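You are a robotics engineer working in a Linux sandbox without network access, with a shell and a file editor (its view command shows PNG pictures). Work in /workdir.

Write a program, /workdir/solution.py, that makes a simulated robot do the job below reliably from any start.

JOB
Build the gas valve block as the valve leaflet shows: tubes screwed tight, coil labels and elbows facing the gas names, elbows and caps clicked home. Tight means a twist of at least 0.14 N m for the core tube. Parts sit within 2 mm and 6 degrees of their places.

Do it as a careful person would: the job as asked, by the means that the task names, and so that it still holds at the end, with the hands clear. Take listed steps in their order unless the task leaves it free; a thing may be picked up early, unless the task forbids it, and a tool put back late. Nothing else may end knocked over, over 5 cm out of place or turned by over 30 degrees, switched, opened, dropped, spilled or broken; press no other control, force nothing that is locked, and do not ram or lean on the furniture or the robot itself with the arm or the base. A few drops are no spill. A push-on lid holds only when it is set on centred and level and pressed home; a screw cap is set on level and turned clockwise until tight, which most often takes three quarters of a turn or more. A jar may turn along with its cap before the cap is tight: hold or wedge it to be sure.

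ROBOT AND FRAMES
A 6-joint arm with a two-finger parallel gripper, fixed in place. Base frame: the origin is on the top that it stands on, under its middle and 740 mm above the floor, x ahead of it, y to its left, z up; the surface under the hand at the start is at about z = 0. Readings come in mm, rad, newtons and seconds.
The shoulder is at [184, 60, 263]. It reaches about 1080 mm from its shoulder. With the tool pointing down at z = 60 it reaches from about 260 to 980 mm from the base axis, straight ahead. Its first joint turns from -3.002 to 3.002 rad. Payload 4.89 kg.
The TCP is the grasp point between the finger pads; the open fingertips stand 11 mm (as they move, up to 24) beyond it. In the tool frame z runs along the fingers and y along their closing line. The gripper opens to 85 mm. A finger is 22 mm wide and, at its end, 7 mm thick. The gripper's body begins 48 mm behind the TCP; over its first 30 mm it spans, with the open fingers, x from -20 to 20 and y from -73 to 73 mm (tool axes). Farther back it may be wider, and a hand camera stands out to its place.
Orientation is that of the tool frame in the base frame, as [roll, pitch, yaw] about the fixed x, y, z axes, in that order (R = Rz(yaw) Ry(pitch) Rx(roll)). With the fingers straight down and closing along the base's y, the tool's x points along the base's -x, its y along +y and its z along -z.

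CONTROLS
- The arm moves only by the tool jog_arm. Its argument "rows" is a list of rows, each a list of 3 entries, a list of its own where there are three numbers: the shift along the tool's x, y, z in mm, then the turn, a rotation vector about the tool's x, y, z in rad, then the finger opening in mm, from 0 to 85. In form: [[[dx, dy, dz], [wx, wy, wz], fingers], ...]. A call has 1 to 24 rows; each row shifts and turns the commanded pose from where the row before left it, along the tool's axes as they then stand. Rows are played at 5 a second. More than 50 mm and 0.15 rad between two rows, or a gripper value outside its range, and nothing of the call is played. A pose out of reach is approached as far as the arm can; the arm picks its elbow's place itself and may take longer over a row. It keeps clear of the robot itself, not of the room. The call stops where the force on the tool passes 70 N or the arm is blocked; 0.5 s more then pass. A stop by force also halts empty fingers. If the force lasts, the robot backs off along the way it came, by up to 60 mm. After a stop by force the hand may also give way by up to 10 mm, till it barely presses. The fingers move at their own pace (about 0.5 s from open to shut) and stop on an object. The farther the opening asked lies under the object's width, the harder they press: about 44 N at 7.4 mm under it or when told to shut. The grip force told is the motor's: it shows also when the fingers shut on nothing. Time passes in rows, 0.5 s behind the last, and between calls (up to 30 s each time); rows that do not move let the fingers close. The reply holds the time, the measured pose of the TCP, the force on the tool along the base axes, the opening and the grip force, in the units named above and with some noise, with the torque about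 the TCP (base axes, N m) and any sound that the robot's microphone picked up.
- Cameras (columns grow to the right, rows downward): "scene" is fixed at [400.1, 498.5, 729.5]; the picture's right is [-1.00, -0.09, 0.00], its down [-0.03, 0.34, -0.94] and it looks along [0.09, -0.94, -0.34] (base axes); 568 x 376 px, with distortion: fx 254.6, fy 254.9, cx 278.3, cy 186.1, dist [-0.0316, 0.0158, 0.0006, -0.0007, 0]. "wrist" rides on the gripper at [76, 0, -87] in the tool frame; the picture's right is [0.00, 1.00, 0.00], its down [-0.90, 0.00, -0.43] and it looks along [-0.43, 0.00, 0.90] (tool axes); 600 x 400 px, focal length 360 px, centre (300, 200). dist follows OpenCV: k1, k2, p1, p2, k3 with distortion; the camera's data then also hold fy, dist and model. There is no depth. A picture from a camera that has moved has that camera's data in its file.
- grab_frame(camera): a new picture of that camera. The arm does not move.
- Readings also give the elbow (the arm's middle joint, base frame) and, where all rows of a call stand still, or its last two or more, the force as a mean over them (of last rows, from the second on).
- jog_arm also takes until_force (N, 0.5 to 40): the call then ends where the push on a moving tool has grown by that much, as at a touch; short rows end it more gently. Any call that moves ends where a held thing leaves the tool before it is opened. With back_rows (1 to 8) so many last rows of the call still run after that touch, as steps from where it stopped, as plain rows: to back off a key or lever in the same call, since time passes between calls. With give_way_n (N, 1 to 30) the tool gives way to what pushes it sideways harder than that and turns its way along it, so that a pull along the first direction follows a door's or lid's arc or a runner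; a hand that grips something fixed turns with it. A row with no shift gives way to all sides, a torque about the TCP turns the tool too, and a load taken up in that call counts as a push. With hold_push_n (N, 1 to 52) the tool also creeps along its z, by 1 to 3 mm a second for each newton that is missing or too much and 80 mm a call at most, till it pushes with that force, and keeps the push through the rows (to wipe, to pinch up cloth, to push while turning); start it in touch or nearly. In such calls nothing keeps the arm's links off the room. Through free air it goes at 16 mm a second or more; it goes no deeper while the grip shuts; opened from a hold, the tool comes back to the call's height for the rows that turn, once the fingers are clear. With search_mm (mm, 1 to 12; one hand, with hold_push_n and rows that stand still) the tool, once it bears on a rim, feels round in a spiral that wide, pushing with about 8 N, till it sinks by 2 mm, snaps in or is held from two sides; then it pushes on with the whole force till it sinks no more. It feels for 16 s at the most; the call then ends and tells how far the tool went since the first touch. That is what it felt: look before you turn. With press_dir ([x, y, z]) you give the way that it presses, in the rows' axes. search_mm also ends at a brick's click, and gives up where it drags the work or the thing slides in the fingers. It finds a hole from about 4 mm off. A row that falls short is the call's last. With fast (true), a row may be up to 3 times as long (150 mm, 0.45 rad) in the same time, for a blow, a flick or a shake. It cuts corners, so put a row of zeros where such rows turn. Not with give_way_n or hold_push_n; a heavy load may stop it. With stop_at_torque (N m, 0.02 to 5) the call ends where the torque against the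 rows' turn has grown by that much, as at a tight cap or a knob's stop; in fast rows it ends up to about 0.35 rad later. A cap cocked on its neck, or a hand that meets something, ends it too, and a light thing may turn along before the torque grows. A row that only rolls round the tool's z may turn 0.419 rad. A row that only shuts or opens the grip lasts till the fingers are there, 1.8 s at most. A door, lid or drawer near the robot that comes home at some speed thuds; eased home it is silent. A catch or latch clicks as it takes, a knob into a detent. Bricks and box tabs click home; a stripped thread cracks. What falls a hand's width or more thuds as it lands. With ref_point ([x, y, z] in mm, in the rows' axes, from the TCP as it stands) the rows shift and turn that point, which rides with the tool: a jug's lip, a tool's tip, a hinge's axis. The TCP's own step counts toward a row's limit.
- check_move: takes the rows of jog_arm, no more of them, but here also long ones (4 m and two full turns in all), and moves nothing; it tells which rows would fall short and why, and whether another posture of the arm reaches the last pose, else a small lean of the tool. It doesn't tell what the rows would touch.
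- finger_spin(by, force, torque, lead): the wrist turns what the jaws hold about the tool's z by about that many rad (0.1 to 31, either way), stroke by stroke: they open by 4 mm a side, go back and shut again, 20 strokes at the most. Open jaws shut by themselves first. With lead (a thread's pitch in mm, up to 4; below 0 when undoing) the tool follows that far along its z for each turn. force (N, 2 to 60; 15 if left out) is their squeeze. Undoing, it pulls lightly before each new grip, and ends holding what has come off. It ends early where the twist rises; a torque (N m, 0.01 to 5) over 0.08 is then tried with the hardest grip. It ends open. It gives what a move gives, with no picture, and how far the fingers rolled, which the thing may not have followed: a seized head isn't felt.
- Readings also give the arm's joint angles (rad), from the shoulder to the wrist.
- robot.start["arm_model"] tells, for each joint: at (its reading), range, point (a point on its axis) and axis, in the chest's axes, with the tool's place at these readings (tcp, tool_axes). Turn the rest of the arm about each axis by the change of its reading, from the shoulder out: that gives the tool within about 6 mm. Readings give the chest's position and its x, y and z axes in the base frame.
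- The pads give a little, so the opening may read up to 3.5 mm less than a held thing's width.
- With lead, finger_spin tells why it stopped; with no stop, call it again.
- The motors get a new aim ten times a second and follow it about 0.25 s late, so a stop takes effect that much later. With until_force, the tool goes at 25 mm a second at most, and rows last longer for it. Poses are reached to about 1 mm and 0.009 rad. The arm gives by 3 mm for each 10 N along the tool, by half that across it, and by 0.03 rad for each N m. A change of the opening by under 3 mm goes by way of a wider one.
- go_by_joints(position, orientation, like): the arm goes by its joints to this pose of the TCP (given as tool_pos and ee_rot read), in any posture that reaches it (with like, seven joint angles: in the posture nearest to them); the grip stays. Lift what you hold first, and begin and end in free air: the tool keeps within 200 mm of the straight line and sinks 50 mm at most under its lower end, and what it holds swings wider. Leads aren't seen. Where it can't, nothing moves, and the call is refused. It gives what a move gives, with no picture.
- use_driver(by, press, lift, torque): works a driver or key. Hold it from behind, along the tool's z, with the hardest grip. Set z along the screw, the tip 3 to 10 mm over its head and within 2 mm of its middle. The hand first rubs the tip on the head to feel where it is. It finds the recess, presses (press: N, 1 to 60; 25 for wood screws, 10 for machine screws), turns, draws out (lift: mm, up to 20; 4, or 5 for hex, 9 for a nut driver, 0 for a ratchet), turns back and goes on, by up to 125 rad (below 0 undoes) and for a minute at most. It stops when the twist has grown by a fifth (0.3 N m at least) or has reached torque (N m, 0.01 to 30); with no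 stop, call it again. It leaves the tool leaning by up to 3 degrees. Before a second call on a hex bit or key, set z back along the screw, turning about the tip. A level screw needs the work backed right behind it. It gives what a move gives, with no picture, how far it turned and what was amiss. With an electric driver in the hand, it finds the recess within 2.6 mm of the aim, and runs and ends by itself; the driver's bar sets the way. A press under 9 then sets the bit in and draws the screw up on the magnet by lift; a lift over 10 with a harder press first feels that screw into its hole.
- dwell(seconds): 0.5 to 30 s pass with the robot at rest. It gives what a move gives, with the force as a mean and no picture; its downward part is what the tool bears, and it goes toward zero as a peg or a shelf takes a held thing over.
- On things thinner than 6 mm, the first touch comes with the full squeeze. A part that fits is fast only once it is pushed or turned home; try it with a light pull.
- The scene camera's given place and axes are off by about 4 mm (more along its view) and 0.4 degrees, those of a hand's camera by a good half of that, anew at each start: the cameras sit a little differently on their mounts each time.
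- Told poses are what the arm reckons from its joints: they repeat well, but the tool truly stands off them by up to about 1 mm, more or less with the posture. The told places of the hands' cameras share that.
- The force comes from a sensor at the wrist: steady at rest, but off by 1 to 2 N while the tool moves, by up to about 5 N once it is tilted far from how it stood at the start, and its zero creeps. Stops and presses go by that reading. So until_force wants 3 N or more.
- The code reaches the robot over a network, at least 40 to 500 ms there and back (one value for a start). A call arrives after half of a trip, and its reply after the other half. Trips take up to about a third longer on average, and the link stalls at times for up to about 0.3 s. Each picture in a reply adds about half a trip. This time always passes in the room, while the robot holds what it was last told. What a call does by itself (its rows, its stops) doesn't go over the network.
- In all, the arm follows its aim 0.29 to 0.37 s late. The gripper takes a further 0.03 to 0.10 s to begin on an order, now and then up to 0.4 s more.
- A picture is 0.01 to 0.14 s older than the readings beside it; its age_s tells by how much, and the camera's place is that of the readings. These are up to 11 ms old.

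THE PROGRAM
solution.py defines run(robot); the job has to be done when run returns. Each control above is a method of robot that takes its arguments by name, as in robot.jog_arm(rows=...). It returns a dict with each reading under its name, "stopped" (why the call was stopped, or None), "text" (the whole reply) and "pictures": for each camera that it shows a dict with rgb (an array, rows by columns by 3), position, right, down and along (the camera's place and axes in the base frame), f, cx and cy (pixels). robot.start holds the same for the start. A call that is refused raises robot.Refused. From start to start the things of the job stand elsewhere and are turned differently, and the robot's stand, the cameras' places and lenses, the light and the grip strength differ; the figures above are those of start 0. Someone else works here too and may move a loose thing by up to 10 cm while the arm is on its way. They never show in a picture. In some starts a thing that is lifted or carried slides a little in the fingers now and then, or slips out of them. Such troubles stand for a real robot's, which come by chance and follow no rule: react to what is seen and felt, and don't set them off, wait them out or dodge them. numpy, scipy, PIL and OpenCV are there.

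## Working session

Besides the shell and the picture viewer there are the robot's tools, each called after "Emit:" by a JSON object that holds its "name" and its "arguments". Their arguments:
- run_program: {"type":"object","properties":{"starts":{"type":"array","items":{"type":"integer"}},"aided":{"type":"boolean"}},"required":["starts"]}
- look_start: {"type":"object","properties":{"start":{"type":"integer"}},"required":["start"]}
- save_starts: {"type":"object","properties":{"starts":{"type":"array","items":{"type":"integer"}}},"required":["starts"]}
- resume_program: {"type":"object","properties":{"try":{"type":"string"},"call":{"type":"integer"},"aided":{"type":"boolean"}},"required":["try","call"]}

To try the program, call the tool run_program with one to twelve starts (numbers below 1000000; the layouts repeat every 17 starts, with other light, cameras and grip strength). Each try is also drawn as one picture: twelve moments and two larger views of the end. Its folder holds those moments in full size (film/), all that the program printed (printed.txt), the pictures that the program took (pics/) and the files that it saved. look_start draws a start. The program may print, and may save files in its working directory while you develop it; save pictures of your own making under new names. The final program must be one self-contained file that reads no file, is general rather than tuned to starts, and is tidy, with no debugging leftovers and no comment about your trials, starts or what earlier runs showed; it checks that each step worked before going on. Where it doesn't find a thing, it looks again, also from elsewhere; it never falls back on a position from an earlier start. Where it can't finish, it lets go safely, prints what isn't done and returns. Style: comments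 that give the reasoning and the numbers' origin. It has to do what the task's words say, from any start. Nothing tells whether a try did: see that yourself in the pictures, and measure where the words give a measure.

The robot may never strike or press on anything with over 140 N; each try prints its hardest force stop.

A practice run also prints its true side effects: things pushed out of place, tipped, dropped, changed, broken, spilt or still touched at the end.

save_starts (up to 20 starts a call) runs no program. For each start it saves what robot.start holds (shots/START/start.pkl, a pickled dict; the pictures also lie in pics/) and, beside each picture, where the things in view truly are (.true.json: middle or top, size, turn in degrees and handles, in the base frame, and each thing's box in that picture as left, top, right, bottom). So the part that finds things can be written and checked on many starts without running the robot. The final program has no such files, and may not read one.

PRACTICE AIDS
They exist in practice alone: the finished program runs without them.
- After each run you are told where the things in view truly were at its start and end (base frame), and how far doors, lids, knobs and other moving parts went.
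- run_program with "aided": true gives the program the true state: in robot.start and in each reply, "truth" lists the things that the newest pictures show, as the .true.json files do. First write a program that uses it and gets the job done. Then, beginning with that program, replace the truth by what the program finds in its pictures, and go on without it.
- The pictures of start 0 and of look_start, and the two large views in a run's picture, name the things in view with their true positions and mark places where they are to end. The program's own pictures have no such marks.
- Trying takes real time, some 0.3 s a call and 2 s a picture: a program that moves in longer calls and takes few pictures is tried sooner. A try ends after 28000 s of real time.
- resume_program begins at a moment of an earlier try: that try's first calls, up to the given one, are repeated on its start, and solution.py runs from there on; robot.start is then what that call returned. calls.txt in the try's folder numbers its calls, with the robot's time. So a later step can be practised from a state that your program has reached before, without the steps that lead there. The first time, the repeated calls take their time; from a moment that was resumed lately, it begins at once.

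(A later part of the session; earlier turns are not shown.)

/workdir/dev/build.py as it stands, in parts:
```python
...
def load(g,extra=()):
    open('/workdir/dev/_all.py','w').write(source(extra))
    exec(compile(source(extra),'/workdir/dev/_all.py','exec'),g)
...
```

View /workdir/v/f254a.png

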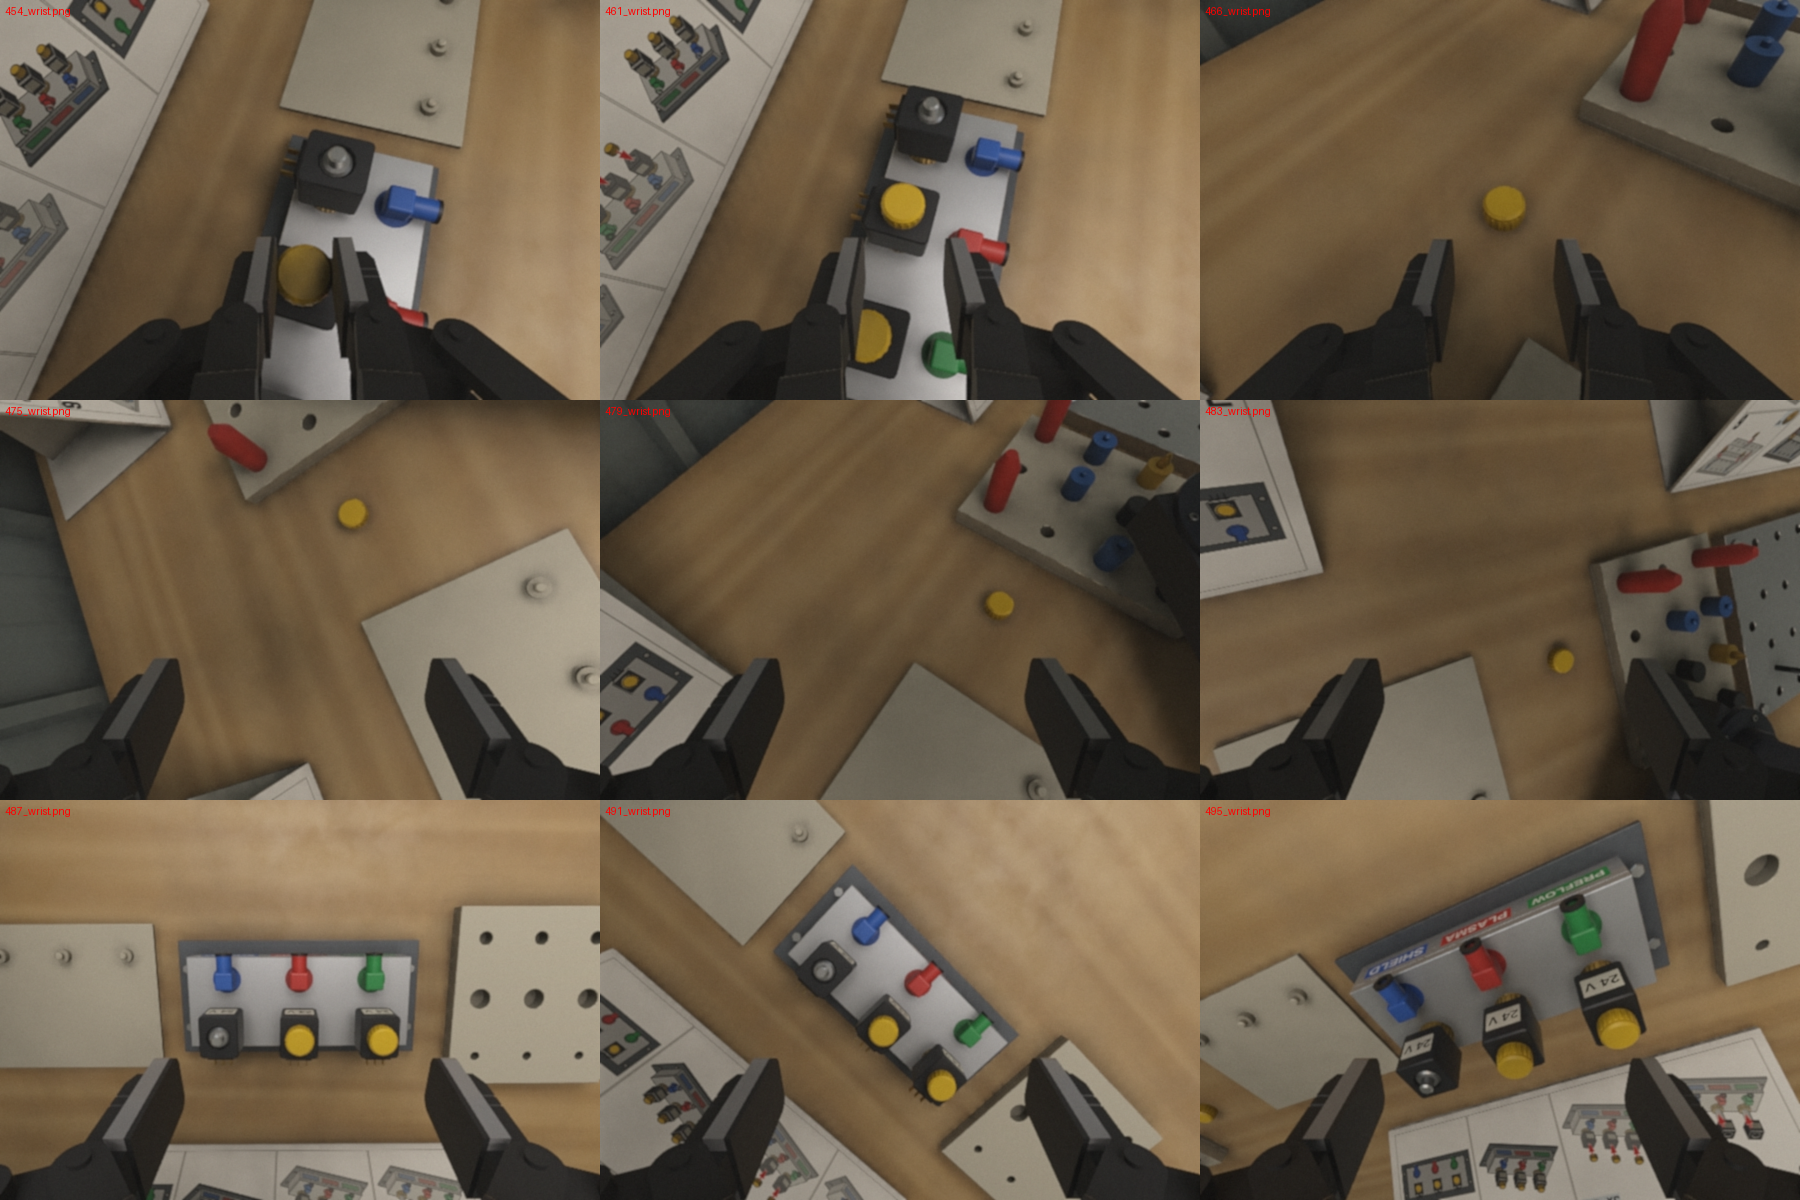

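```bash
cd /workdir; cat src/s8_job.py | head -420
```

```text
# ---------------------------------------------------------------------------------------------
# The job
# ---------------------------------------------------------------------------------------------

# The leaflet's steps, each as (kind, station).
STAGES = [[(kind or ELBOWS[station], station) for station in STATIONS] for kind in (PLUNGER, TUBE, None, COIL, CAP)]
COVERED_BY = {PLUNGER: TUBE, TUBE: COIL}
CLICKS = {(kind, station) for station in STATIONS for kind in (ELBOWS[station], CAP)}  # the steps that end in a click
# From 370 mm a picture spans 600 x 400 mm, so these points (block's frame) show each place about twice or more.
SURVEY = [(x, 110) for x in range(-450, 451, 180)] + [(x, -160) for x in range(450, -451, -180)]
WIDE = (5, 4, 3, 3, 2, 2, 1.5, 1.5)  # reaches (px) of a fit that may start some millimetres off
TWIST = .24  # N m: well over the 0.14 asked, for the wrist's reading is noisy
PITCH, THREAD = 1.5, 3.  # mm that a tube sinks in one turn, and till it is tight
TRIES = 20  # moves for one part; an awkward one takes three even when all goes well


class Job:
    def __init__(self, robot):
        self.robot, self.arm, self.world = robot, Arm(robot, self.listen), None
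        self.wood, self.correction = None, np.zeros(6)
        self.done, self.unclicked, self.pops = {}, set(CLICKS), 0

    # --- listening ---

    def listen(self, heard, tips):
        """Keeps track of what is clicked home, from a move's sounds and the fingertips' places before and after it.

        A part snaps as it takes, and pops if it comes free again, as it may when the fingers open or shut on it.
        A free one stands only about a millimetre higher, which the camera cannot tell."""
        if not self.world or not ('snap' in heard or 'pop' in heard):
            return
        # These seats are 55 mm or more apart.
        at_hand = {step for step in CLICKS
                   if np.linalg.norm(tips - seat_for(self.world, *step).poses[0][:3, 3], axis=1).min() < 27}
        if 'pop' not in heard:
            self.unclicked -= at_hand
            return
        self.pops += 1
        # A pop away from the fingers may have come from any of them.
        self.unclicked |= at_hand or CLICKS
        for step in self.unclicked & set(self.done):
            self.world.loose.append(self.undo(step))

    def undo(self, step):
        """Counts a step as not done after all, and returns its part."""
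        self.unclicked |= CLICKS & {step}
        self.world.fitted.remove(self.done[step])
        return self.done.pop(step)

    # --- looking ---

    def frame(self, camera='wrist'):
        return self.robot.grab_frame(camera=camera)['pictures'][camera]

    def look(self):
        return Look(self.frame(), self.arm.tool, self.arm.width, self.wood, self.correction)

    def travel(self, goal, opening=None):
        if not self.arm.travel(self.world.bodies(), goal, opening):
            raise Mishap('there is no clear way')

    def view(self, point, distance, azimuths, slant):
        """Looks at a point of the block's frame from those of the azimuths to which the camera can get."""
        looks = []
        for azimuth in azimuths:
            options = views(self.world, apply(self.world.block.pose, point), distance, azimuth, slant, self.arm.aim)
            if any(self.arm.travel(self.world.bodies(), tool, 85.) for tool in itertools.islice(options, 5)):
                looks.append(self.look())
        return looks

    def find_block(self):
        """Spots the block from afar and measures it from five sides, which also calibrates the hand camera."""
        start = self.arm.aim
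        # 360 mm is well over the leaflets. If the arm hides the block, it draws in and swings aside.
        drawn_in = lifted(shift(*-.25 * start[:2, 3]) @ start, 450, 0)
        for lookout in (lifted(start, 360, 0), drawn_in, spin(2, 30) @ drawn_in, spin(2, -30) @ drawn_in):
            self.arm.move(line(self.arm.aim, lookout) + [lookout] * 2)
            for camera in ('scene', 'wrist'):
                clarity, block = spot_block([Picture(self.frame(camera))])
                if clarity < .1:
                    continue
                self.world = World(block)
                looks = self.view((0, 0, BLOCK_TOP), 240, (-90, 0, -45, -135, 180), 25)
                if len(looks) < 3:
                    continue
                block, correction, share = calibrate(spot_block(looks[:2])[1], looks, self.correction)
                if share > .75:
                    self.world, self.correction = World(block), correction
                    self.wood = np.median([look.wood for look in looks], 0)
                    return looks
        raise Mishap('the valve block was not found')

    def survey(self, distance=370, slant=0):
        return [look for x, y in SURVEY for look in self.view((x, y, 0), distance, [-90], slant)]

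    def get_to_know(self):
        looks = self.find_block()
        overview = self.survey()
        block, self.correction, _ = calibrate(self.world.block.pose, looks + overview, self.correction)
        self.world.move_block(block)
        self.world.map_bench(overview)
        for kind in STOCK:
            for part in self.world.lying(kind, overview, on_block=False):
                self.world.loose += [part] * self.world.is_new(part)
        self.hunt(overview)

    def blind_spots(self, looks):
        """More looks at the places that fewer than two of these show, such as under the robot's plate."""
        more, world = [], self.world
        foot = world.block.local(np.zeros(3))
        for x, y in itertools.product(range(-480, 481, 60), range(-300, 241, 60)):
            point = apply(world.block.pose, (x, y, 20))
            if (len(world.showing(point, looks + more)) < 2
                    and not any(body.holds(point[None])[0] for body in (STAND, world.leaflet, world.clutter))):
                more += self.view((x, y, 20), 300, [np.degrees(np.arctan2(y - foot[1], x - foot[0]))], 40)
        return more

    def hunt(self, looks, surveyed=True):
        """Searches the looks, and then looks farther and farther, till all the parts are accounted for."""
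        world = self.world
        rounds = [list] if surveyed else [list, self.survey]
        for more in (*rounds, lambda: self.blind_spots(looks), lambda: self.survey(300, 25)):
            if not any(map(world.lacking, STOCK)):
                return
            fresh = more()
            world.recheck(fresh, world.loose)
            looks += fresh
            if world.lacking(PLUNGER):
                world.blank_known(looks)
                for part in world.cocked(looks):
                    world.loose += [part] * world.is_new(part)
            for find, kind in itertools.product((world.lying, world.fallen), STOCK):
                if world.lacking(kind):
                    world.blank_known(looks)
                    for part in find(kind, looks)[:world.lacking(kind) + 2]:
                        looks += self.confirm(part) if world.is_new(part) else []
        self.look_at_seats()
        # If no other turns up, a part that was doubted is real after all.
        doubted, world.doubted = world.doubted, []
        for part in doubted:
            world.loose += [Part(part.kind, part.pose)] * world.is_new(part)

    def confirm(self, part):
        """Looks at what seems to be a part from close by, and takes it as one if that bears it out."""
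        world = self.world
        looks = self.view(world.block.local(part.middle), 220, (-90, 30, 150), 30)
        shown = world.showing(part.middle, looks)
        if len(shown) > 1:
            part = world.best_twin(world.settle(part.kind, part.pose, shown), shown)
        if part.borne_out() and world.is_new(part):
            world.loose.append(part)
        return looks

    def front_view(self):
        return self.view((0, 0, 60), 240, (-115, -65), 40)

    def look_at_seats(self, margin=0.):
        """A missing part may have dropped into its place, where a search would overlook it. Returns the looks."""
        world = self.world
        looks = self.front_view() if any(map(world.lacking, STOCK)) else []
        for kind, station in itertools.chain(*STAGES):
            seat = seat_for(world, kind, station)
            part = Part(kind, seat.poses[0])
            taken = any(other.kind is kind and is_in(other, seat) for other in world.loose + world.fitted)
            if looks and world.lacking(kind) and not taken and self.sight_seated(part, looks, margin):
                world.loose.append(part)
        return looks

    def sight_block(self, looks, held=()):
        """Refits the block from close by, which takes out the arm's error in this posture."""
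        world = self.world
        others = [*world.around(world.block.pose[:3, 3], world.block, 150), *held]
        at = fit(BLOCK_MARKS, world.block.pose, looks, LEVEL, others, WIDE)
        if not any(matched(BLOCK_MARKS, at, look, others) > .5 for look in looks):
            raise Mishap('the block is not where it was')
        world.move_block(at)

    def follow_block(self):
        """Makes sure of the block, which may have been moved. Returns the looks."""
        world, before = self.world, self.world.block.pose
        looks = self.view((0, 0, BLOCK_TOP), 330, (-90, -45), 12)
        for moved in (False, True) if looks else ():
            if moved:
                world.move_block(fit(BLOCK_MARKS, spot_block(looks)[1], looks, reaches=(8, 6, *WIDE)))
            with suppress(Mishap):
                self.sight_block(looks)
                return looks
        world.move_block(before)
        return looks

    def sight_held(self, look, gripped, doubtful):
        """Refits the part in the fingers from its pose as gripped, and returns it in the base frame.

        One view tells a slide downward only poorly from a shift across the fingers. So a slide is believed only
        if it is plain to see, or if the shift would be more than the 2 mm that a pick leaves; and a swing between
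        the pads only once the part has failed to go in."""
        kind, tool = gripped.kind, self.arm.tool
        x, y, z = np.c_[tool[:3, :3].T, np.zeros((3, 3))]
        pads = shift(z=fingertip(self.arm.width) - 5)

        def refit(drops, swings, *motions):
            starts = (shift(z=-drop) @ tool @ pads @ spin(1, swing) @ inverse(pads) @ gripped.pose
                      for drop in drops for swing in swings)
            return max((rated(kind, fit(kind.shape, at, [look], np.array(motions), (), WIDE), [look]) for at in starts),
                       key=lambda part: part.score)

        seen, slid = refit([0], [0], x, y), refit(range(0, 25, 4), [0], FREE[2], y)
        shifted = abs((inverse(tool) @ seen.pose - gripped.pose)[0, 3]) > 2.2
        if slid.edges > .45 and slid.score > seen.score * (1 if shifted or doubtful else 1.5):
            seen = slid
        if doubtful:
            seen = clearly_best([seen, refit((-6, 0, 6), range(-24, 25, 12), x, y, z, np.roll(y, 3))])
        self.arm.held = Part(kind, inverse(tool) @ seen.pose) if seen.edges > .35 else gripped
        return Part(kind, tool @ self.arm.held.pose)

    def sight_seated(self, part, looks, margin=0.):
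        """Refits how a part stands in its hole, from two looks also its exact yaw; False if it is not seen there.

        The margin is an extra share of its edges that must show."""
        kind, others = part.kind, self.world.around(part.middle, part)
        if kind is PLUNGER:
            # Steel on the grey block can show as little as a fifth of its edges, too few to fit to;
            # an empty bore shows under a tenth of them.
            ways = [part.pose] + [part.pose @ kind.overturned] * (len(looks) > 1)
            seen = max((rated(kind, at, looks, others) for at in ways), key=lambda way: way.score)
            there = seen.edges > .15 + margin
        else:
            motions = FREE[[2, 5] if len(looks) > 1 and not kind.is_round else [2]]
            starts = (part.pose @ spin(2, yaw) for yaw in range(0, 360, 360 if kind.is_round else 90))
            fits = [rated(kind, fit(part.shape, at, looks, motions, others, WIDE), looks, others) for at in starts]
            # One look cannot tell a rise from the play in the hole, so what 2 mm of play explain is taken as that.
            level = rated(kind, fit(part.shape, part.pose, looks, FREE[:2], others, WIDE), looks, others)
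            if len(looks) == 1 and apart(level.pose, part.pose) < 2:
                fits.insert(0, Part(kind, part.pose, level.score, level.edges, level.colour))
            seen = clearly_best(fits)
            there = seen.edges > .4 + margin and seen.colour > .3
        if there:
            part.pose = upright_or_not(kind, seen.pose, looks)
        return there

    # --- handling ---

    def approach(self, part, move):
        """Goes up to the part, sights it and returns the pick's pose, put right by what was seen."""
        arm, world = self.arm, self.world
        grip = inverse(part.pose) @ move.pick
        self.travel(move.pick @ shift(z=-HOVER), move.opening)
        look = self.look()
        if world.on_block(part):
            self.sight_block([look])
        if world.recheck([look], [part]):
            raise Mishap('the part is not where it was')
        tool = part.pose @ grip
        if np.linalg.norm(turn_between(tool, move.pick)) > .25 or joints_for(tool) is None:
            raise Mishap('the part lies otherwise than it seemed')
        arm.settle_at(tool @ shift(z=-HOVER))
        return tool

    def pick(self, part, move, squarely):
        """Grips the part, if need be just as planned, and returns the tool's pose there."""
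        arm, tool = self.arm, self.approach(part, move)
        if arm.slide(tool) > 2.5:
            raise Mishap('the fingers met something')
        arm.fingers(0.)
        # The pads give by up to 3.5 mm. A part pinched askew reads wider, or rolls round to half the width.
        least, most = (move.width - 3.5, move.width + 4) if squarely else (.45 * move.width, move.opening - 3)
        if not least < arm.width < most:
            arm.fingers(move.opening)
            raise Mishap('the part is not between the fingers')
        # The pads centre and square the part; the rest of the arm's error stays in the grip.
        error = np.r_[apply(inverse(arm.tool), tool[:3, 3]), turn_between(arm.tool, tool)] * [1, 0, 1, 0, 1, 0]
        arm.held = Part(part.kind, nudged(pose(), error) @ move.held)
        arm.held_width = arm.width
        self.world.loose.remove(part)
        return tool

    def insert(self, at, entry):
        """Takes the held part to a pose in the block, given in the block's frame."""
        arm, world, gripped = self.arm, self.world, self.arm.held

        def goal(up):
            return shift(z=up) @ world.block.pose @ at @ inverse(arm.held.pose)

        def height():
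            return (arm.tool - goal(0))[2, 3]

        self.travel(goal(entry + 15))
        for attempt in range(3):
            look = self.look()
            self.sight_block([look], [self.sight_held(look, gripped, attempt > 0)])
            arm.slide(goal(entry + 5), 4.)
            if height() < entry + 7:
                arm.settle_at(goal(entry + 5))
                arm.slide(goal(0), 2.5)
                # A touch well above the hole's rim is something else, and is not to be rubbed on.
                if 2.5 < height() < entry + 3:
                    arm.feel()
                if height() < max(3, entry / 4):
                    return
            arm.move(line(arm.aim, shift(z=entry + 15 - height()) @ arm.aim, 10.))
            arm.settle_at(goal(entry + 15))
        raise Mishap('the part does not go in')

    def set_down(self, way):
        """Sets the held part down along these poses."""
        self.travel(way[0])
        for tool in way[1:]:
            self.arm.slide(tool, 4.)

    def let_go(self):
        """Opens, backs off and returns the part as it should now stand."""
        arm = self.arm
        part, arm.held = Part(arm.held.kind, arm.tool @ arm.held.pose), None
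        self.world.loose.append(part)
        arm.fingers(arm.width + LET_GO)
        arm.back_off()
        return part

    def carry(self, part, move, target, step):
        """Takes a part to the target, which is the step's seat if there is one, and checks that it stands there."""
        arm, world = self.arm, self.world
        at = move.place @ move.held
        in_block = inverse(world.block.pose) @ at
        tool = self.pick(part, move, squarely=target.entry > 0)
        way = [leg @ tool for leg in move.way_out]
        try:
            turning = is_in(part, target) and swivel(world, part, tool, at, move.width)
            if turning:
                arm.move(turning)
                arm.slide(shift(z=(at - arm.aim @ arm.held.pose)[2, 3]) @ arm.aim, 2.5)
            else:
                arm.move([stage for a, b in zip([arm.aim, *way], way) for stage in line(a, b, 10.)])
                if target.entry:
                    self.insert(in_block, target.entry)
                else:
                    self.set_down([shift(z=up) @ at @ inverse(arm.held.pose) for up in (25, 0)])
            if step in self.unclicked:
                arm.press(24)
        except Mishap:
            if arm.held:
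                self.set_down(way[::-1] + [tool])
                self.let_go()
            raise
        part = self.let_go()
        if target.entry:
            part.pose = world.block.pose @ in_block
            there = self.sight_seated(part, [self.look()])
        else:
            part.pose = shift(z=-apply(part.pose, part.kind.skin)[:, 2].min()) @ part.pose
            there = not world.recheck([self.look()], [part])
        if not there:
            raise Mishap('the part does not stand where it was put')

    def over(self, part, height, opening):
        """Goes over a part in the block with the fingers straight down; returns the pose that has the
        fingertips at a height in the part's frame."""
        tool = upright_hand(self.world, part, height, opening)
        if tool is None:
            raise Mishap('the part cannot be reached from above')
        grip = inverse(self.world.block.pose) @ tool
        self.travel(shift(z=HOVER) @ tool, opening)
        self.sight_block([self.look()])
        self.arm.settle_at(shift(z=HOVER) @ self.world.block.pose @ grip)
        return self.world.block.pose @ grip

    def screw_tight(self, tube, seat):
        """Turns the tube by its nut; that takes about 23 rad of the fingers' roll."""
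        arm = self.arm
        to_go = np.clip(THREAD + (tube.pose - seat.poses[0])[2, 3], 0, THREAD)
        tube.pose = seat.poses[0] @ shift(z=to_go - THREAD)
        grip = self.over(tube, 10.5, 38)
        if arm.slide(grip) > 2.5:
            raise Mishap('the fingers met something')
        for rolled in range(0, 48, 12):
            stopped = arm.call(self.robot.finger_spin, by=12, lead=PITCH, torque=TWIST, force=20)
            if stopped:
                break
        twisted = 'twist' in str(stopped)
        if twisted and not rolled and (grip - arm.tool)[2, 3] < to_go - 2:
            # A twist that comes too soon, by roll and by depth, means a cocked tube. It is eased for another try.
            arm.call(self.robot.finger_spin, by=-4, lead=-PITCH, force=40)
            twisted = False
        arm.fingers(38.)
        arm.back_off()
        if not twisted:
            raise Mishap('the tube does not get tight')
        tube.pose = tube.pose @ shift(z=-to_go)

    def click_home(self, part, seat):
        """Presses on the part's top with the shut fingertips, twice as hard as a click takes.

        If it bears that at its right height without a snap, it was home already."""
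        arm, pops = self.arm, self.pops
        part.pose = shift(z=(seat.poses[0] - part.pose)[2, 3]) @ part.pose
        top = self.over(part, part.hull.high[2], 0)
        arm.slide(shift(z=6) @ top)
        arm.press(30)
        missed = abs((arm.tool - top)[2, 3]) > 3
        arm.back_off()
        if missed or self.pops > pops:
            raise Mishap('the part could not be pressed home')

    # --- the steps ---

    def fill(self, kind, station):
        """Fits a part of this kind at the station, trying other ways as things go wrong."""
        world, step, tried, stuck = self.world, (kind, station), [], 0
        for _ in range(TRIES):
            seat = seat_for(world, kind, station)
            part = next((part for part in world.loose if part.kind is kind and sits_right(part, seat)), None)
            try:
                if part is None:
                    plan = fresh_plan(plans(world, kind, seat, self.arm.aim), tried)
                    stuck = 0 if plan else stuck + 1
                    if not plan:
                        raise Mishap('no such part is in reach')
                    part, move, target = plan
                    tried.append(move.pick)
                    self.carry(part, move, target, step if target is seat else None)
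                    continue
```

```bash
cd /workdir; export OMP_NUM_THREADS=1; python - <<'E'
import json,glob,numpy as np,cv2
from PIL import Image
for n in ['466','475','479','483','504','508','512','516','520','524']:
    f=f'runs/045_start254/pics/{n}_wrist.png'
    j=json.load(open(f[:-4]+'.json'))
    im=np.array(Image.open(f).convert('RGB')).astype(float)
    hsv=cv2.cvtColor(im.astype(np.uint8),cv2.COLOR_RGB2HSV)
    m=((hsv[...,0]>18)&(hsv[...,0]<32)&(hsv[...,1]>190)&(hsv[...,2]>90)).astype(np.uint8)
    k,l,s,c=cv2.connectedComponentsWithStats(m)
    for i in range(1,k):
        if s[i,4]>120:
            d=np.array(j['along'])+np.array(j['right'])*(c[i,0]-j['cx'])/j['f']+np.array(j['down'])*(c[i,1]-j['cy'])/j['f']
            p=np.array(j['position']); t=(11-p[2])/d[2]
            print(n,s[i,4],np.round(p+t*d,1))
E
sed -n 420,502p src/s8_job.py; cat src/s6_plan.py
```

```text
466 984 [-127.8 -379.6   11. ]
475 427 [ -95.7 -306.5   11. ]
479 342 [ -96.5 -304.5   11. ]
483 278 [ -96.9 -303.6   11. ]
504 702 [ -95.2 -303.    11. ]
508 446 [ -98.3 -300.8   11. ]
512 404 [ -98.6 -301.    11. ]
516 236 [ -95.2 -305.    11. ]
520 320 [ -93.2 -304.6   11. ]
524 171 [ -97.5 -301.8   11. ]
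                    continue
                if kind is TUBE:
                    self.screw_tight(part, seat)
                elif step in self.unclicked:
                    print(f'{kind.name}, {station} station: it is not fast yet, so it is pressed home')
                    self.click_home(part, seat)
                    self.unclicked.discard(step)
                world.loose.remove(part)
                world.fitted.append(part)
                self.done[step] = part
                return
            except Mishap as mishap:
                print(f'{kind.name}, {station} station: {mishap}')
                if stuck > 2:
                    break
                if part in world.loose:
                    world.miss(part)
                self.recover()
        raise Mishap(f'the {kind.name} of the {station} station could not be fitted')

    def come_free(self):
        """Sets down what the hand may still hold, and draws it back."""
        arm = self.arm
        if arm.held:
            arm.slide(shift(z=-arm.aim[2, 3]) @ arm.aim, 4.)
            self.let_go()
        elif self.world and clearance(self.world.bodies(), arm.aim, arm.width) < FAR:
            arm.back_off()

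    def recover(self):
        """Looks anew at the block and at the place where something went wrong."""
        x, y, _ = self.world.block.local(self.arm.aim[:3, 3])
        with suppress(Mishap):
            self.come_free()
            looks = self.view((x, y, max(self.world.floors(self.arm.aim[:3, 3])) + 10), 300, (-90, -10, -170), 25)
            from_above = self.follow_block()
            self.world.recheck(looks, self.world.loose)
            self.hunt(looks + from_above + self.look_at_seats(margin=.15), surveyed=False)

    def inspect(self):
        """Looks at the fitted parts from the front. Those that are amiss count as loose again, or as missing."""
        world, looks = self.world, self.front_view()
        try:
            self.sight_block(looks)
        except Mishap:
            self.follow_block()
            return
        for (kind, station), part in list(self.done.items()):
            if (COVERED_BY.get(kind), station) in self.done:
                continue
            seat, there = seat_for(world, kind, station), self.sight_seated(part, looks)
            unscrewed = kind is TUBE and (part.pose - seat.poses[0])[2, 3] > -THREAD / 2
            if not there or unscrewed or not sits_right(part, seat):
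                print(f'{kind.name}, {station} station: it does not sit right')
                self.undo((kind, station))
                world.loose += [part] if there else []

    def build(self):
        self.get_to_know()
        steps = []
        for stage in STAGES:
            steps += stage
            for _ in range(4):
                for step in steps:
                    if step not in self.done:
                        self.fill(*step)
                self.inspect()
                if len(self.done) == len(steps):
                    break
            else:
                raise Mishap('a part cannot be made to sit right')


def run(robot):
    job = Job(robot)
    try:
        job.build()
    except Exception as trouble:  # whatever it is, the hand has to let go and the rest has to be told
        print(f'Stopped: {trouble}.')
        with suppress(Mishap):
            job.come_free()
    left = [f'{kind.name} ({station})' for kind, station in itertools.chain(*STAGES) if (kind, station) not in job.done]
    print('Not done: ' + ', '.join(left) if left else 'The valve block is built.')
# ---------------------------------------------------------------------------------------------
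# Keeping clear, and planning ways, views and grips
# ---------------------------------------------------------------------------------------------

FAR = 20.  # mm: gaps are not told apart beyond this


def segment_distance(points, a, b):
    along = np.clip((points - a) @ (b - a) / ((b - a) @ (b - a)), 0, 1)
    return np.linalg.norm(points - a - along[:, None] * (b - a), axis=1)


def own_gap(links, arm, radii, hand):
    """How far the robot stays from itself, beyond the distances at which check_move safely lets a move pass."""
    plate, mast, column = STAND.shape
    wrist, upper_arm, forearm = arm[24:48], links[0][:2], links[2][:2]
    return min((mast.distance(arm) - radii).min() - 3, plate.distance(wrist).min() - 76,
               column.distance(wrist).min() - 72, column.distance(hand).min() - 36,
               segment_distance(wrist, *upper_arm).min() - 128, segment_distance(hand, *upper_arm).min() - 95,
               segment_distance(hand, *forearm).min() - 62)


def gaps(bodies, tool, opening, held=None, strict=True):
    """How far arm, hand and held part stay from the end of the reach, the bench, the robot's foot and each body.

    None if the arm cannot take the pose, or, if strict, only without a margin."""
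    q = joints_for(tool)
    if q is None or strict and not within(q, PLAN_RANGES):
        return None
    links = arm_at(q)[1]
    arm = np.vstack([a + np.outer(np.arange(8) / 7, b - a) for a, b, _ in links])
    radii = np.repeat([radius for _, _, radius in links], 8)
    hand, margins = hand_balls(int(np.ceil(opening)))
    hand = apply(tool, hand)
    if own_gap(links, arm, radii, hand[::5]) < (0 if strict else -12):
        return None
    load = apply(tool @ held.pose, surface_of(held.shape)) if held else np.zeros((0, 3))
    points, radii = np.vstack([hand, load, arm]), np.r_[margins, np.zeros(len(load)), radii]
    bottoms = points[:, 2] - radii
    low = bottoms < 105 + FAR
    low_points, low_radii = points[low], radii[low]
    found = [min(FAR, (UPPER_ARM + FOREARM) * (1 - np.cos(q[2] / 2))), min(FAR, bottoms.min()),
             STAND.gap(points[:-len(arm)], radii[:-len(arm)], FAR)]
    for body in bodies:
        if body.hull.high[2] > 105:
            found.append(body.gap(points, radii, FAR))
        else:
            near = low.any() and body.hull.distance(body.local(tool[:3, 3])) < 300
            found.append(body.gap(low_points, low_radii, FAR) if near else FAR)
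    return np.array(found)


def clearance(bodies, tool, opening, held=None, strict=True):
    found = gaps(bodies, tool, opening, held, strict)
    return -np.inf if found is None else found.min()


def crowding(bodies, stages):
    """A cost that grows as the stages (tool, opening, held) come close to anything; infinite under 1 mm."""
    least = FAR
    for stage in stages:
        found = gaps(bodies, *stage)
        if found is None or found.min() < 1:
            return np.inf
        least = np.minimum(least, found)
    return (4 / least - 4 / FAR).sum()


def line(start, goal, step=45., turn=.14):
    """Poses along the straight way, close enough together for the rows of jog_arm."""
    whole = turn_between(start, goal)
    count = int(np.ceil(max(1, apart(start, goal) / step, np.linalg.norm(whole) / turn)))
    return [pose(start[:3, :3] @ Rotation.from_rotvec(whole * share).as_matrix(),
                 start[:3, 3] + (goal - start)[:3, 3] * share) for share in np.arange(1, count + 1) / count]


def joint_path(stops):
    """Poses that join the stops by even turns of the joints, three to a row; None if one is out of reach."""
    joints = [joints_for(stop) for stop in stops]
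    if any(q is None for q in joints):
        return None
    path = []
    for a, b in zip(joints, joints[1:]):
        probe = [arm_at(a + (b - a) * k / 8)[0] for k in range(9)]
        # A row may be 50 mm and 0.15 rad long; 8 percent of that are left for unevenness between the probes.
        rows = 8 * max(max(apart(u, v) / 46, np.linalg.norm(turn_between(u, v)) / .138)
                       for u, v in zip(probe, probe[1:]))
        count = 3 * int(np.ceil(rows))
        path += [arm_at(a + (b - a) * (k + 1) / count)[0] for k in range(count)]
    return path


def lifted(tool, height, righted):
    """The pose raised to a height and with a share of its lean taken out; nearer in or farther out if need be."""
    ahead, outward = tool[:3, 2], unit((tool[:3, 3] - SHOULDER) * [1, 1, 0])
    righting = Rotation.from_rotvec(righted * np.radians(tilt(-ahead)) * unit(cross(UP, ahead)))
    raised = pose(righting.as_matrix() @ tool[:3, :3], (*tool[:2, 3], max(height, tool[2, 3])))
    options = (shift(*-pull * outward) @ raised for pull in (0, 60, 120, 200, 300, -60, -120))
    return next((option for option in options if clearance([], option, 40) > 15), tool)


def detour(start, goal, free, seed):
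    """Stops that join two poses by free turns of the joints, found by growing random trees from both."""
    ends, random = [joints_for(start), joints_for(goal)], np.random.default_rng(seed)
    trees = [[[end]] for end in ends]

    def advance(a, b):
        """The last free posture on the way from a to b, in steps of about 20 mm at the hand."""
        steps = np.linspace(a, b, 2 + int(np.abs(b - a) @ [40, 40, 25, 15, 12, 8]))[1:]
        return [a, *itertools.takewhile(lambda q: free(arm_at(q)[0]), steps)][-1]

    def grow(tree, toward):
        branch = min(tree, key=lambda branch: np.linalg.norm(branch[-1] - toward))
        tree.append(branch + [advance(branch[-1], toward)])
        return tree[-1][-1]

    for k in range(500 * all(end is not None for end in ends)):
        near, far = trees[k % 2], trees[1 - k % 2]
        toward = near[random.integers(len(near))][-1] + random.normal(0, [.15, .2, .25, .4, .4, .6])
        reached = grow(near, toward.clip(*PLAN_RANGES))
        if np.allclose(grow(far, reached), reached):
            rest, stops = trees[0][-1][1:] + trees[1][-1][::-1], [ends[0]]
            while rest:
                skipped = next((i for i in range(len(rest) - 1, 0, -1)
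                                if np.allclose(advance(stops[-1], rest[i]), rest[i])), 0)
                stops, rest = stops + [rest[skipped]], rest[skipped + 1:]
            return [arm_at(q)[0] for q in stops]
    return None


def routes(bodies, start, goal, opening, held=None):
    """Clear ways between two poses, the lowest first: a part that slips out then falls least."""
    ends = [(end, clearance(bodies, end, opening, held, False)) for end in (start, goal)]

    def free(tool):
        """The arm lags and cuts corners, so it gets 15 mm of room, less only close to a tight end."""
        room = min(15, *(max(gap - 1.5, -3) + .06 * apart(tool, end) for end, gap in ends))
        return clearance(bodies, tool, opening, held, min(apart(tool, start), apart(tool, goal)) > 80) >= room

    # With a leaning hand the camera may meet the forearm as the wrist rolls; with an upright one it does not.
    heights = (*range(110, 200, 12), 220, 260) if held else (110, 150, 210)
    for style in [None, *itertools.product((*heights, 330, 450), (0, 1))]:
        path = joint_path([start, *(lifted(end, *style) for end in (start, goal) if style), goal])
        if path is not None and all(map(free, path[2::3] + path[::3] + path[1::3])):
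            yield path[2::3] or [goal]
    for stops in itertools.takewhile(bool, (detour(start, goal, free, seed) for seed in range(3))):
        yield joint_path(stops)[2::3]


def views(world, target, distance, azimuth, slant, start):
    """Tool poses that show a point about as asked (azimuth in the block's frame), the best first."""
    frame, now, options = pose(world.block.pose[:3, :3], target), joints_for(start), []
    for turn, lean, roll in itertools.product((0, 25, -25, 55, -55, 90, -90, 135, -135, 180),
                                              {slant, 0, 12, 25, 40, 55}, (0, 45, -45, 90, -90, 180)):
        tool = frame @ view_pose((0, 0, 0), distance, azimuth + turn, lean, roll)
        q = joints_for(tool)
        if q is not None:
            # Looking straight down, it matters only that the picture's long side lies along the bench.
            askew = abs(turn) / 30 + abs(roll) / 90 if slant else abs(np.sin(np.radians(turn + roll))) / 2
            options.append((askew + abs(lean - slant) / 12 + (0 if now is None else .3 * np.abs(q - now).max()), tool))
    for _, tool in sorted(options, key=lambda option: option[0]):
        if world.in_sight(target, (tool @ CAMERA)[:3, 3]) and clearance(world.bodies(), tool, 85) >= FAR:
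            yield tool


def faces(left, right, low, high):
    """Points at which both pads can bear, in the plane between them."""
    return np.array([(x, 0, z) for x in np.arange(left, right + .1, 2) for z in np.arange(low, high + .1, 1.)])


def by_the_ends(low, high, outer, inner=0):
    """The frame, width and bearing points of a pinch along a part's z, on faces between two radii."""
    points = faces(-16, 16, -16, 16)
    radii = np.linalg.norm(points, axis=1)
    return shift(z=(low + high) / 2) @ spin(0, 90), high - low, points[(radii >= inner) & (radii < outer)]


def holds_on(kind):
    """Where a part can be pinched: a frame whose y is the closing line, the width, the bearing points and a cost."""
    if kind is PLUNGER:
        return [(pose(), 11.9, faces(0, 0, 2, 38), 0), (*by_the_ends(0, 40, 4.7), 2)]
    if kind is TUBE:
        return [(pose(), 17, faces(0, 0, 19, 50), 0), (pose(), 28.1, faces(0, 0, 7, 18), 0),
                (*by_the_ends(0, 60, 4.1), 3)]
    if kind is CAP:
        return [(pose(), 22.2, faces(0, 0, 0, 11), 0), (*by_the_ends(0, 12.5, 9.7, 5), 1)]
    if kind is COIL:
        return [(spin(2, 90), 32, faces(-16, 16, 2, 32), 0), (shift(y=1.5), 39, faces(-10, 10, 6, 28), 1),
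                (*by_the_ends(0, 34, 19, 10), 1)]
    hose = faces(-6, 6, -6, 6)
    return [(spin(2, 90), 16, faces(-7, 7, -9, 7), 0),
            (shift(y=-8.25), 32.5, hose[np.linalg.norm(hose, axis=1) < 7.3], 1), (*by_the_ends(-23, 8, 4.1), 2)]


@lru_cache(None)
def grips_on(kind, skew, firm):
    """All grips on a part with the pads so many degrees askew, as arrays: the tool's pose in the part's frame,
    the width, a cost, a number shared by grips that differ only by a shift, and the fingertips' corners."""
    rows, pinches = [], itertools.product(holds_on(kind), range(0, 360, 15))
    slope = abs(np.sin(np.radians(skew)))
    for group, ((frame, width, bearing, extra), angle) in enumerate(pinches):
        # The turns of a round part about its axis are tried later, and they include the mirrored side grips.
        axial = kind.is_round and abs(frame[2, 1]) > .5
        if axial and angle:
            continue
        axes = frame @ spin(1, angle)
        bearing, skin = bearing @ spin(1, angle)[:3, :3], apply(inverse(axes), surface_of(kind.shape, 2.))
        wider, middle = skin[np.abs(skin[:, 1]) > width / 2 + .4], skin.mean(0)
        # With a skew one finger reaches deeper than the other; the depth here is that of the shorter reach.
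< truncated lines 303-327 >
...t there: the tool at the pick, the part's pose in the tool's frame and its width, the opening
# before, the shifts of the way out, and the tool at the target.
Move = namedtuple('Move', 'cost pick held width opening way_out place')
HOVER = 60.  # mm back from a pick, where the part is in the middle of the picture
LET_GO = 8.  # mm that the fingers open to release


def turned_copies(kind, at):
    return [at @ spin(2, angle) for angle in range(0, 360, 15)] if kind.is_round else [at]


def ways_out(tool):
    """Straight up; or, from under the robot's plate, a little up, out sideways and then up."""
    yield [shift(z=30), shift(z=55)]
    for far in (20, 45, 70):
        aside = shift(*-far * unit(tool[:3, 2] * [1, 1, 0]))
        yield [shift(z=14), shift(z=14) @ aside, shift(z=55) @ aside]


def pick_option(world, part, tool, width):
    """The cost of this pick, the opening for it and the way out with the part."""
    others, held = world.bodies(part), Part(part.kind, inverse(tool) @ part.pose)
    way_in = [tool @ shift(z=-back) for back in (0, 14, 30, 45, HOVER)]
    cost, opening = min((extra + crowding(others, [(tool, width), *((stage, wide) for stage in way_in)]), wide)
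                        for wide, extra in ((width + 16, 0), (width + 8, 1.5)))
    if cost < np.inf and clearance([part], tool, opening) > 1:
        for way in ways_out(tool):
            stages = [step @ tool for step in way]
            between = [stage for a, b in zip(stages, stages[1:]) for stage in line(a, b, 12)]
            if (clearance(others, stages[0], width) > 1
                    and all(clearance([], stage, width, held) > 3 for stage in between)
                    and all(clearance(others, stage, width, held) > 2 for stage in stages[1:])):
                # Fingers that close on a slope are apt to tip the part over before they hold it.
                return cost + 10 * abs(tool[2, 1]), opening, way
    return np.inf, None, None


def place_cost(bodies, tool, width, entry):
    return crowding(bodies, [(tool @ shift(z=-back), width + LET_GO) for back in (0, 20, 40, HOVER)]
                    + [(shift(z=up) @ tool, width) for up in (0, entry / 2, entry + 15)])


def plan_moves(world, part, target, start, skew=0, twist=0, firm=True):
    """Ways to take a part to the target in one grip, the best first; twist turns the grips about the vertical."""
    tools, widths, costs, groups, corners = grips_on(part.kind, skew, firm)
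    twisted = shift(*part.middle) @ spin(2, twist) @ shift(*-part.middle) @ part.pose
    sides = [turned_copies(part.kind, twisted), target.poses]
    floors = [max(min(world.floors(part.middle)), apply(part.pose, part.kind.skin)[:, 2].min()), target.floor]
    # The lean and the room under the fingertips, for every turn of every grip, give a quick lower bound of its cost.
    ups = [np.array(poses)[:, 2] for poses in sides]
    leans = [np.degrees(np.arccos(np.clip(-up[:, :3] @ tools[:, :3, 2].T, -1, 1))) for up in ups]
    rooms = [np.where(lean < 70, (corners @ up.T).min(1).T - floor, 0) for up, lean, floor in zip(ups, leans, floors)]
    v, k = np.nonzero((rooms[0] > 1.3) & (rooms[1] > 1.3).any(0))
    tips = (corners[k] @ np.array(sides[0])[v].transpose(0, 2, 1))[..., :3]
    for body in world.around(part.middle, part, 35):
        rooms[0][v, k] = np.minimum(rooms[0][v, k], body.distance(tips).min(1))
    leans = [(lean / 32) ** 2 for lean in leans]
    bounds = [np.where(room > 1.3, lean + 4 / room.clip(1, FAR) - 4 / FAR, np.inf) for lean, room in zip(leans, rooms)]
    least = costs + bounds[0].min(0) + bounds[1].min(0)
    # Of grips that differ only by a shift, the best and two that reach less deep are enough.
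    chosen, depths = [], {}
    for k in np.argsort(least)[:np.isfinite(least).sum()]:
        depth, before = tools[k, :3, 3] @ tools[k, :3, 2], depths.setdefault(groups[k], [])
        if len(before) < 3 and all(depth < other - 1.4 for other in before):
            before.append(depth)
            chosen.append(k)
    moves, now, others = [], joints_for(start), world.bodies(part)

    def best(side, k, near, rate_tool):
        """The cheapest turn of a grip at the pick or at the target, with a small cost for turning the wrist."""
        options = [(v, joints_for(sides[side][v] @ tools[k])) for v in np.nonzero(np.isfinite(bounds[side][:, k]))[0]]
        options = [(0 if near is None else .2 * abs(q[5] - near[5]), v) for v, q in options if q is not None]
        found = (np.inf, None)
        for turning, v in sorted(options):
            if bounds[side][v, k] + turning < found[0] - .2:
                cost, *details = rate_tool(sides[side][v] @ tools[k])
                found = min(found, (cost + leans[side][v, k] + turning, v, *details), key=lambda option: option[0])
        return found

    for k in chosen:
        if len(moves) > 2 and least[k] > moves[0].cost - .5:
            break
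        pick_cost, v, *details = best(0, k, now, lambda tool: pick_option(world, part, tool, widths[k]))
        if pick_cost < np.inf:
            tool = sides[0][v] @ tools[k]
            cost, v = best(1, k, joints_for(tool), lambda at: (place_cost(others, at, widths[k], target.entry),))
            if cost < np.inf:
                moves.append(Move(costs[k] + pick_cost + cost, tool, inverse(tool) @ twisted, widths[k], *details,
                                  sides[1][v] @ tools[k]))
                moves.sort(key=lambda move: move.cost)
    return moves


# For each kind: how far back from the block's middle it goes, its height there, the level under the
# fingers, and the height at which it first meets what it goes into.
SEATS = {PLUNGER: (BORE_Y, 27, BLOCK_TOP, 43), TUBE: (BORE_Y, 40, BLOCK_TOP, 67), COIL: (BORE_Y, 55, 61, 97),
         CAP: (BORE_Y, 89.5, 89, 97), **{kind: (PORT_Y, 53, BLOCK_TOP, 66) for kind in ELBOWS.values()}}
PERCH = 3.  # mm above its seat at which an elbow is let go if it is not to click yet


def seat_for(world, kind, station):
    y, z, floor, meets = SEATS[kind]
    return Target(turned_copies(kind, world.block.pose @ shift(STATIONS[station], y, z)), floor, meets - z)


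def is_in(part, target):
    """Whether the part is in the target's hole or on its pin, however deep and however turned."""
    x, y, z = (inverse(target.poses[0]) @ part.pose)[:3, 3]
    return np.hypot(x, y) < 3 and z < target.entry - 3 and tilt(part.pose[:3, 2]) < 8


def sits_right(part, seat):
    """Whether the part needs no more than to be screwed or clicked home; 4 degrees leave 2 for the error of sight."""
    return (is_in(part, seat) and (part.pose - seat.poses[0])[2, 3] < 4
            and (part.kind.is_round or np.linalg.norm(turn_between(part.pose, seat.poses[0])) < np.radians(4)))


def swivel(world, part, tool, goal, width):
    """The tool's way that eases a part and turns it in its hole to the goal's yaw; None if that is not clear."""
    eased, grip = part.pose @ shift(z=0 if part.kind is COIL else 2), inverse(part.pose) @ tool
    yaw = np.degrees(turn_between(part.pose, goal)[2])
    path = [eased @ spin(2, angle) @ grip for angle in np.linspace(0, yaw, 2 + int(abs(yaw) / 6))]
    return path if all(clearance(world.bodies(part), stage, width) > 2 for stage in path) else None


def direct_moves(world, part, seat, start):
    """The moves that take a part to its seat. One that is in it already is better turned than taken out."""
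    moves = plan_moves(world, part, seat, start)
    if is_in(part, seat):
        moves = [move if swivel(world, part, move.pick, seat.poses[0], move.width)
                 else move._replace(cost=move.cost + 5) for move in moves]
    return sorted(moves, key=lambda move: move.cost)


def moves_from(world, part, at, target, start):
    """The moves that would take a part on to the target if it stood at this pose."""
    lying, part.pose = part.pose, at
    moves = direct_moves(world, part, target, start)
    part.pose = lying
    return moves


def by_the_port(world, part, seat, start):
    """An elbow that cannot go straight home is stood in its port, turned as need be, and gripped anew."""
    turns, found = [seat.poses[0] @ shift(z=PERCH) @ spin(2, yaw) for yaw in range(0, 360, 15)], []
    turns = [at for at in turns if not any(Part(part.kind, at).overlaps(other) for other in world.fitted)]
    while turns and len(found) < 4:
        moves = plan_moves(world, part, Target(turns, seat.floor, seat.entry - PERCH), start)
        if not moves:
            break
        stood = moves[0].place @ moves[0].held
        turns = [at for at in turns if not np.allclose(at, stood, atol=.01)]
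        found += [(moves[0].cost + then.cost, moves[0], Target([stood], seat.floor, seat.entry - PERCH))
                  for then in moves_from(world, part, stood, seat, moves[0].place)[:1]]
    return [(move, target) for _, move, target in sorted(found, key=lambda entry: entry[0])]


def free_spot(world, part):
    """A place for a part with room around it, in front of the block but well short of the bench's edge, which is
    some 380 mm away. At 560 mm from the robot's axis the hand can lean most ways, unless the mast bars the arm."""
    grid = np.array([(x, y, 0) for x in range(-400, 401, 20) for y in range(-260, -119, 20)])
    points = apply(world.block.pose, grid)
    room = np.min([body.distance(points + 3 * UP) for body in world.bodies(part)], 0)
    costs = .15 * np.abs(np.hypot(*points.T[:2]) - 560) + np.maximum(-200 - grid[:, 1], 0) - np.minimum(room, 110)
    points = points[np.argsort(costs)]
    return next((point for point in points if all(handy(world, part, shift(*point + (x, y, 0)))
                                                  for x in (-35, 35) for y in (-35, 35))), points[0])


def handy(world, part, at):
    """Whether there is room for the lean, 60 percent of the part's, with which it would be picked from this pose."""
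    x, y, _ = at[:3, 2]
    tool = shift(*at[:2, 3], 35) @ spin(2, np.degrees(np.arctan2(y, x))) @ spin(1, 180 + .6 * min(90, tilt(at[:3, 2])))
    return clearance(world.bodies(part), tool, 40) > 8


def on_the_bench(world, part, start):
    """Moves that set a part down in the open, as near to upright as one grip can turn it. Nothing has
    to fit there, so in the last resort the pads may meet the part askew or hold only its edge."""
    spot, targets = free_spot(world, part), []

    def target_of(poses):
        turns = range(0, 360, 45 if part.kind.is_round else 360)
        return Target([at @ spin(2, turn) for at in poses for turn in turns], 0., 0.)

    # A cap is so low that a pad's corner sticks out under it after a quarter turn, so it may be let go 9 mm up.
    heights = (0, 9) if part.kind is CAP else (0,)
    for rest, up in itertools.product(sorted(part.kind.rests, key=lambda rest: -rest[2, 2]), heights):
        poses = [shift(*spot + up * UP) @ spin(2, yaw) @ rest for yaw in range(0, 360, 30)]
        poses = [at for at in poses if handy(world, part, at)]
        if poses and tilt(rest[:3, 2]) < tilt(part.pose[:3, 2]) + 30:
            targets.append(target_of(poses))
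            moves = plan_moves(world, part, targets[-1], start)
            if moves and len(targets) > 1:
                # If it has to be laid on its side, then best so that one more move can stand it up.
                onward = [at for at in poses if moves_from(world, part, at, targets[0], start)]
                moves = onward and plan_moves(world, part, target_of(onward), start) or moves
            yield from ((move, targets[-1]) for move in moves[:2])
    askew = [(move.cost + abs(skew + twist) / 10 + 2 * rank, move, target) for rank, target in enumerate(targets)
             for skew, twist in ((-20, 0), (-10, 0), (10, 0), (20, 0), *((0, twist) for twist in range(-40, 41, 10)))
             for move in plan_moves(world, part, target, start, skew, twist, firm=False)[:1]]
    yield from ((move, target) for _, move, target in sorted(askew, key=lambda entry: entry[0]))


def upright_hand(world, part, height, opening):
    """The best pose with the fingers straight down and their tips at a height over a part's origin; None if none."""
    tips = pose(world.block.pose[:3, :3], part.pose[:3, 3] + (height + fingertip(opening)) * UP)
    tools = [tips @ spin(2, yaw) @ spin(0, 180) for yaw in range(0, 360, 15)]
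    costs = [crowding(world.bodies(part), [(shift(z=up) @ tool, opening) for up in (0, HOVER)]) for tool in tools]
    options = [(cost + .2 * abs(joints_for(tool)[5]), tool) for cost, tool in zip(costs, tools) if cost < np.inf]
    return min(options, key=lambda option: option[0])[1] if options else None


def plans(world, kind, seat, start):
    """What could be done next to fill a seat, as (part, move, target), the best first."""
    parts = [part for part in world.loose if part.kind is kind]
    parts.sort(key=lambda part: apart(part.pose, seat.poses[0]))
    # One that has fallen on the block would be in the way of the others.
    parts = [part for part in parts if is_in(part, seat)] or [part for part in parts if world.on_block(part)] or parts
    options = []
    for part in parts:
        options += [(part, move, seat) for move in direct_moves(world, part, seat, start)[:3]]
        if options and options[-1][1].cost < 4:
            break
    yield from sorted(options, key=lambda option: option[1].cost)
    for part in parts:
        if kind in ELBOWS.values():
            yield from ((part, *option) for option in by_the_port(world, part, seat, start))
        yield from ((part, *option) for option in on_the_bench(world, part, start))
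    # Then a neighbour that may be in the fingers' way is set aside.
    for other in world.loose:
        if other.kind is not kind and any(np.linalg.norm(other.middle - part.middle) < 70 for part in parts):
            yield from ((other, *option) for option in on_the_bench(world, other, start))
    # In the last resort the fingers may brush the leaflet's edge, which gives way by a centimetre without harm,
    # and come down on the tops of fitted parts, where a touch stops them.
    brushed = copy(world)
    for give, part in itertools.product((8, 12, 16), parts):
        brushed.leaflet = Body((Tent(give - 211, 211 - give),), world.leaflet.pose @ shift(y=give))
        brushed.fitted = [Part(other.kind, shift(z=-.6 * give) @ other.pose) for other in world.fitted]
        yield from ((part, *option) for option in on_the_bench(brushed, part, start))


def fresh_plan(options, tried):
    """The first of the plans whose pick has not been tried twice already, else the first of all, if any."""
    first = None
    for option in options:
        first, pick = first or option, option[1].pick
        # Picks are alike if their axes agree within 8 degrees, whichever finger is on which side.
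        if sum(apart(pick, other) < 10 and np.abs((pick * other)[:3, :3].sum(0)).min() > .99 for other in tried) < 2:
            return option
    return first
```

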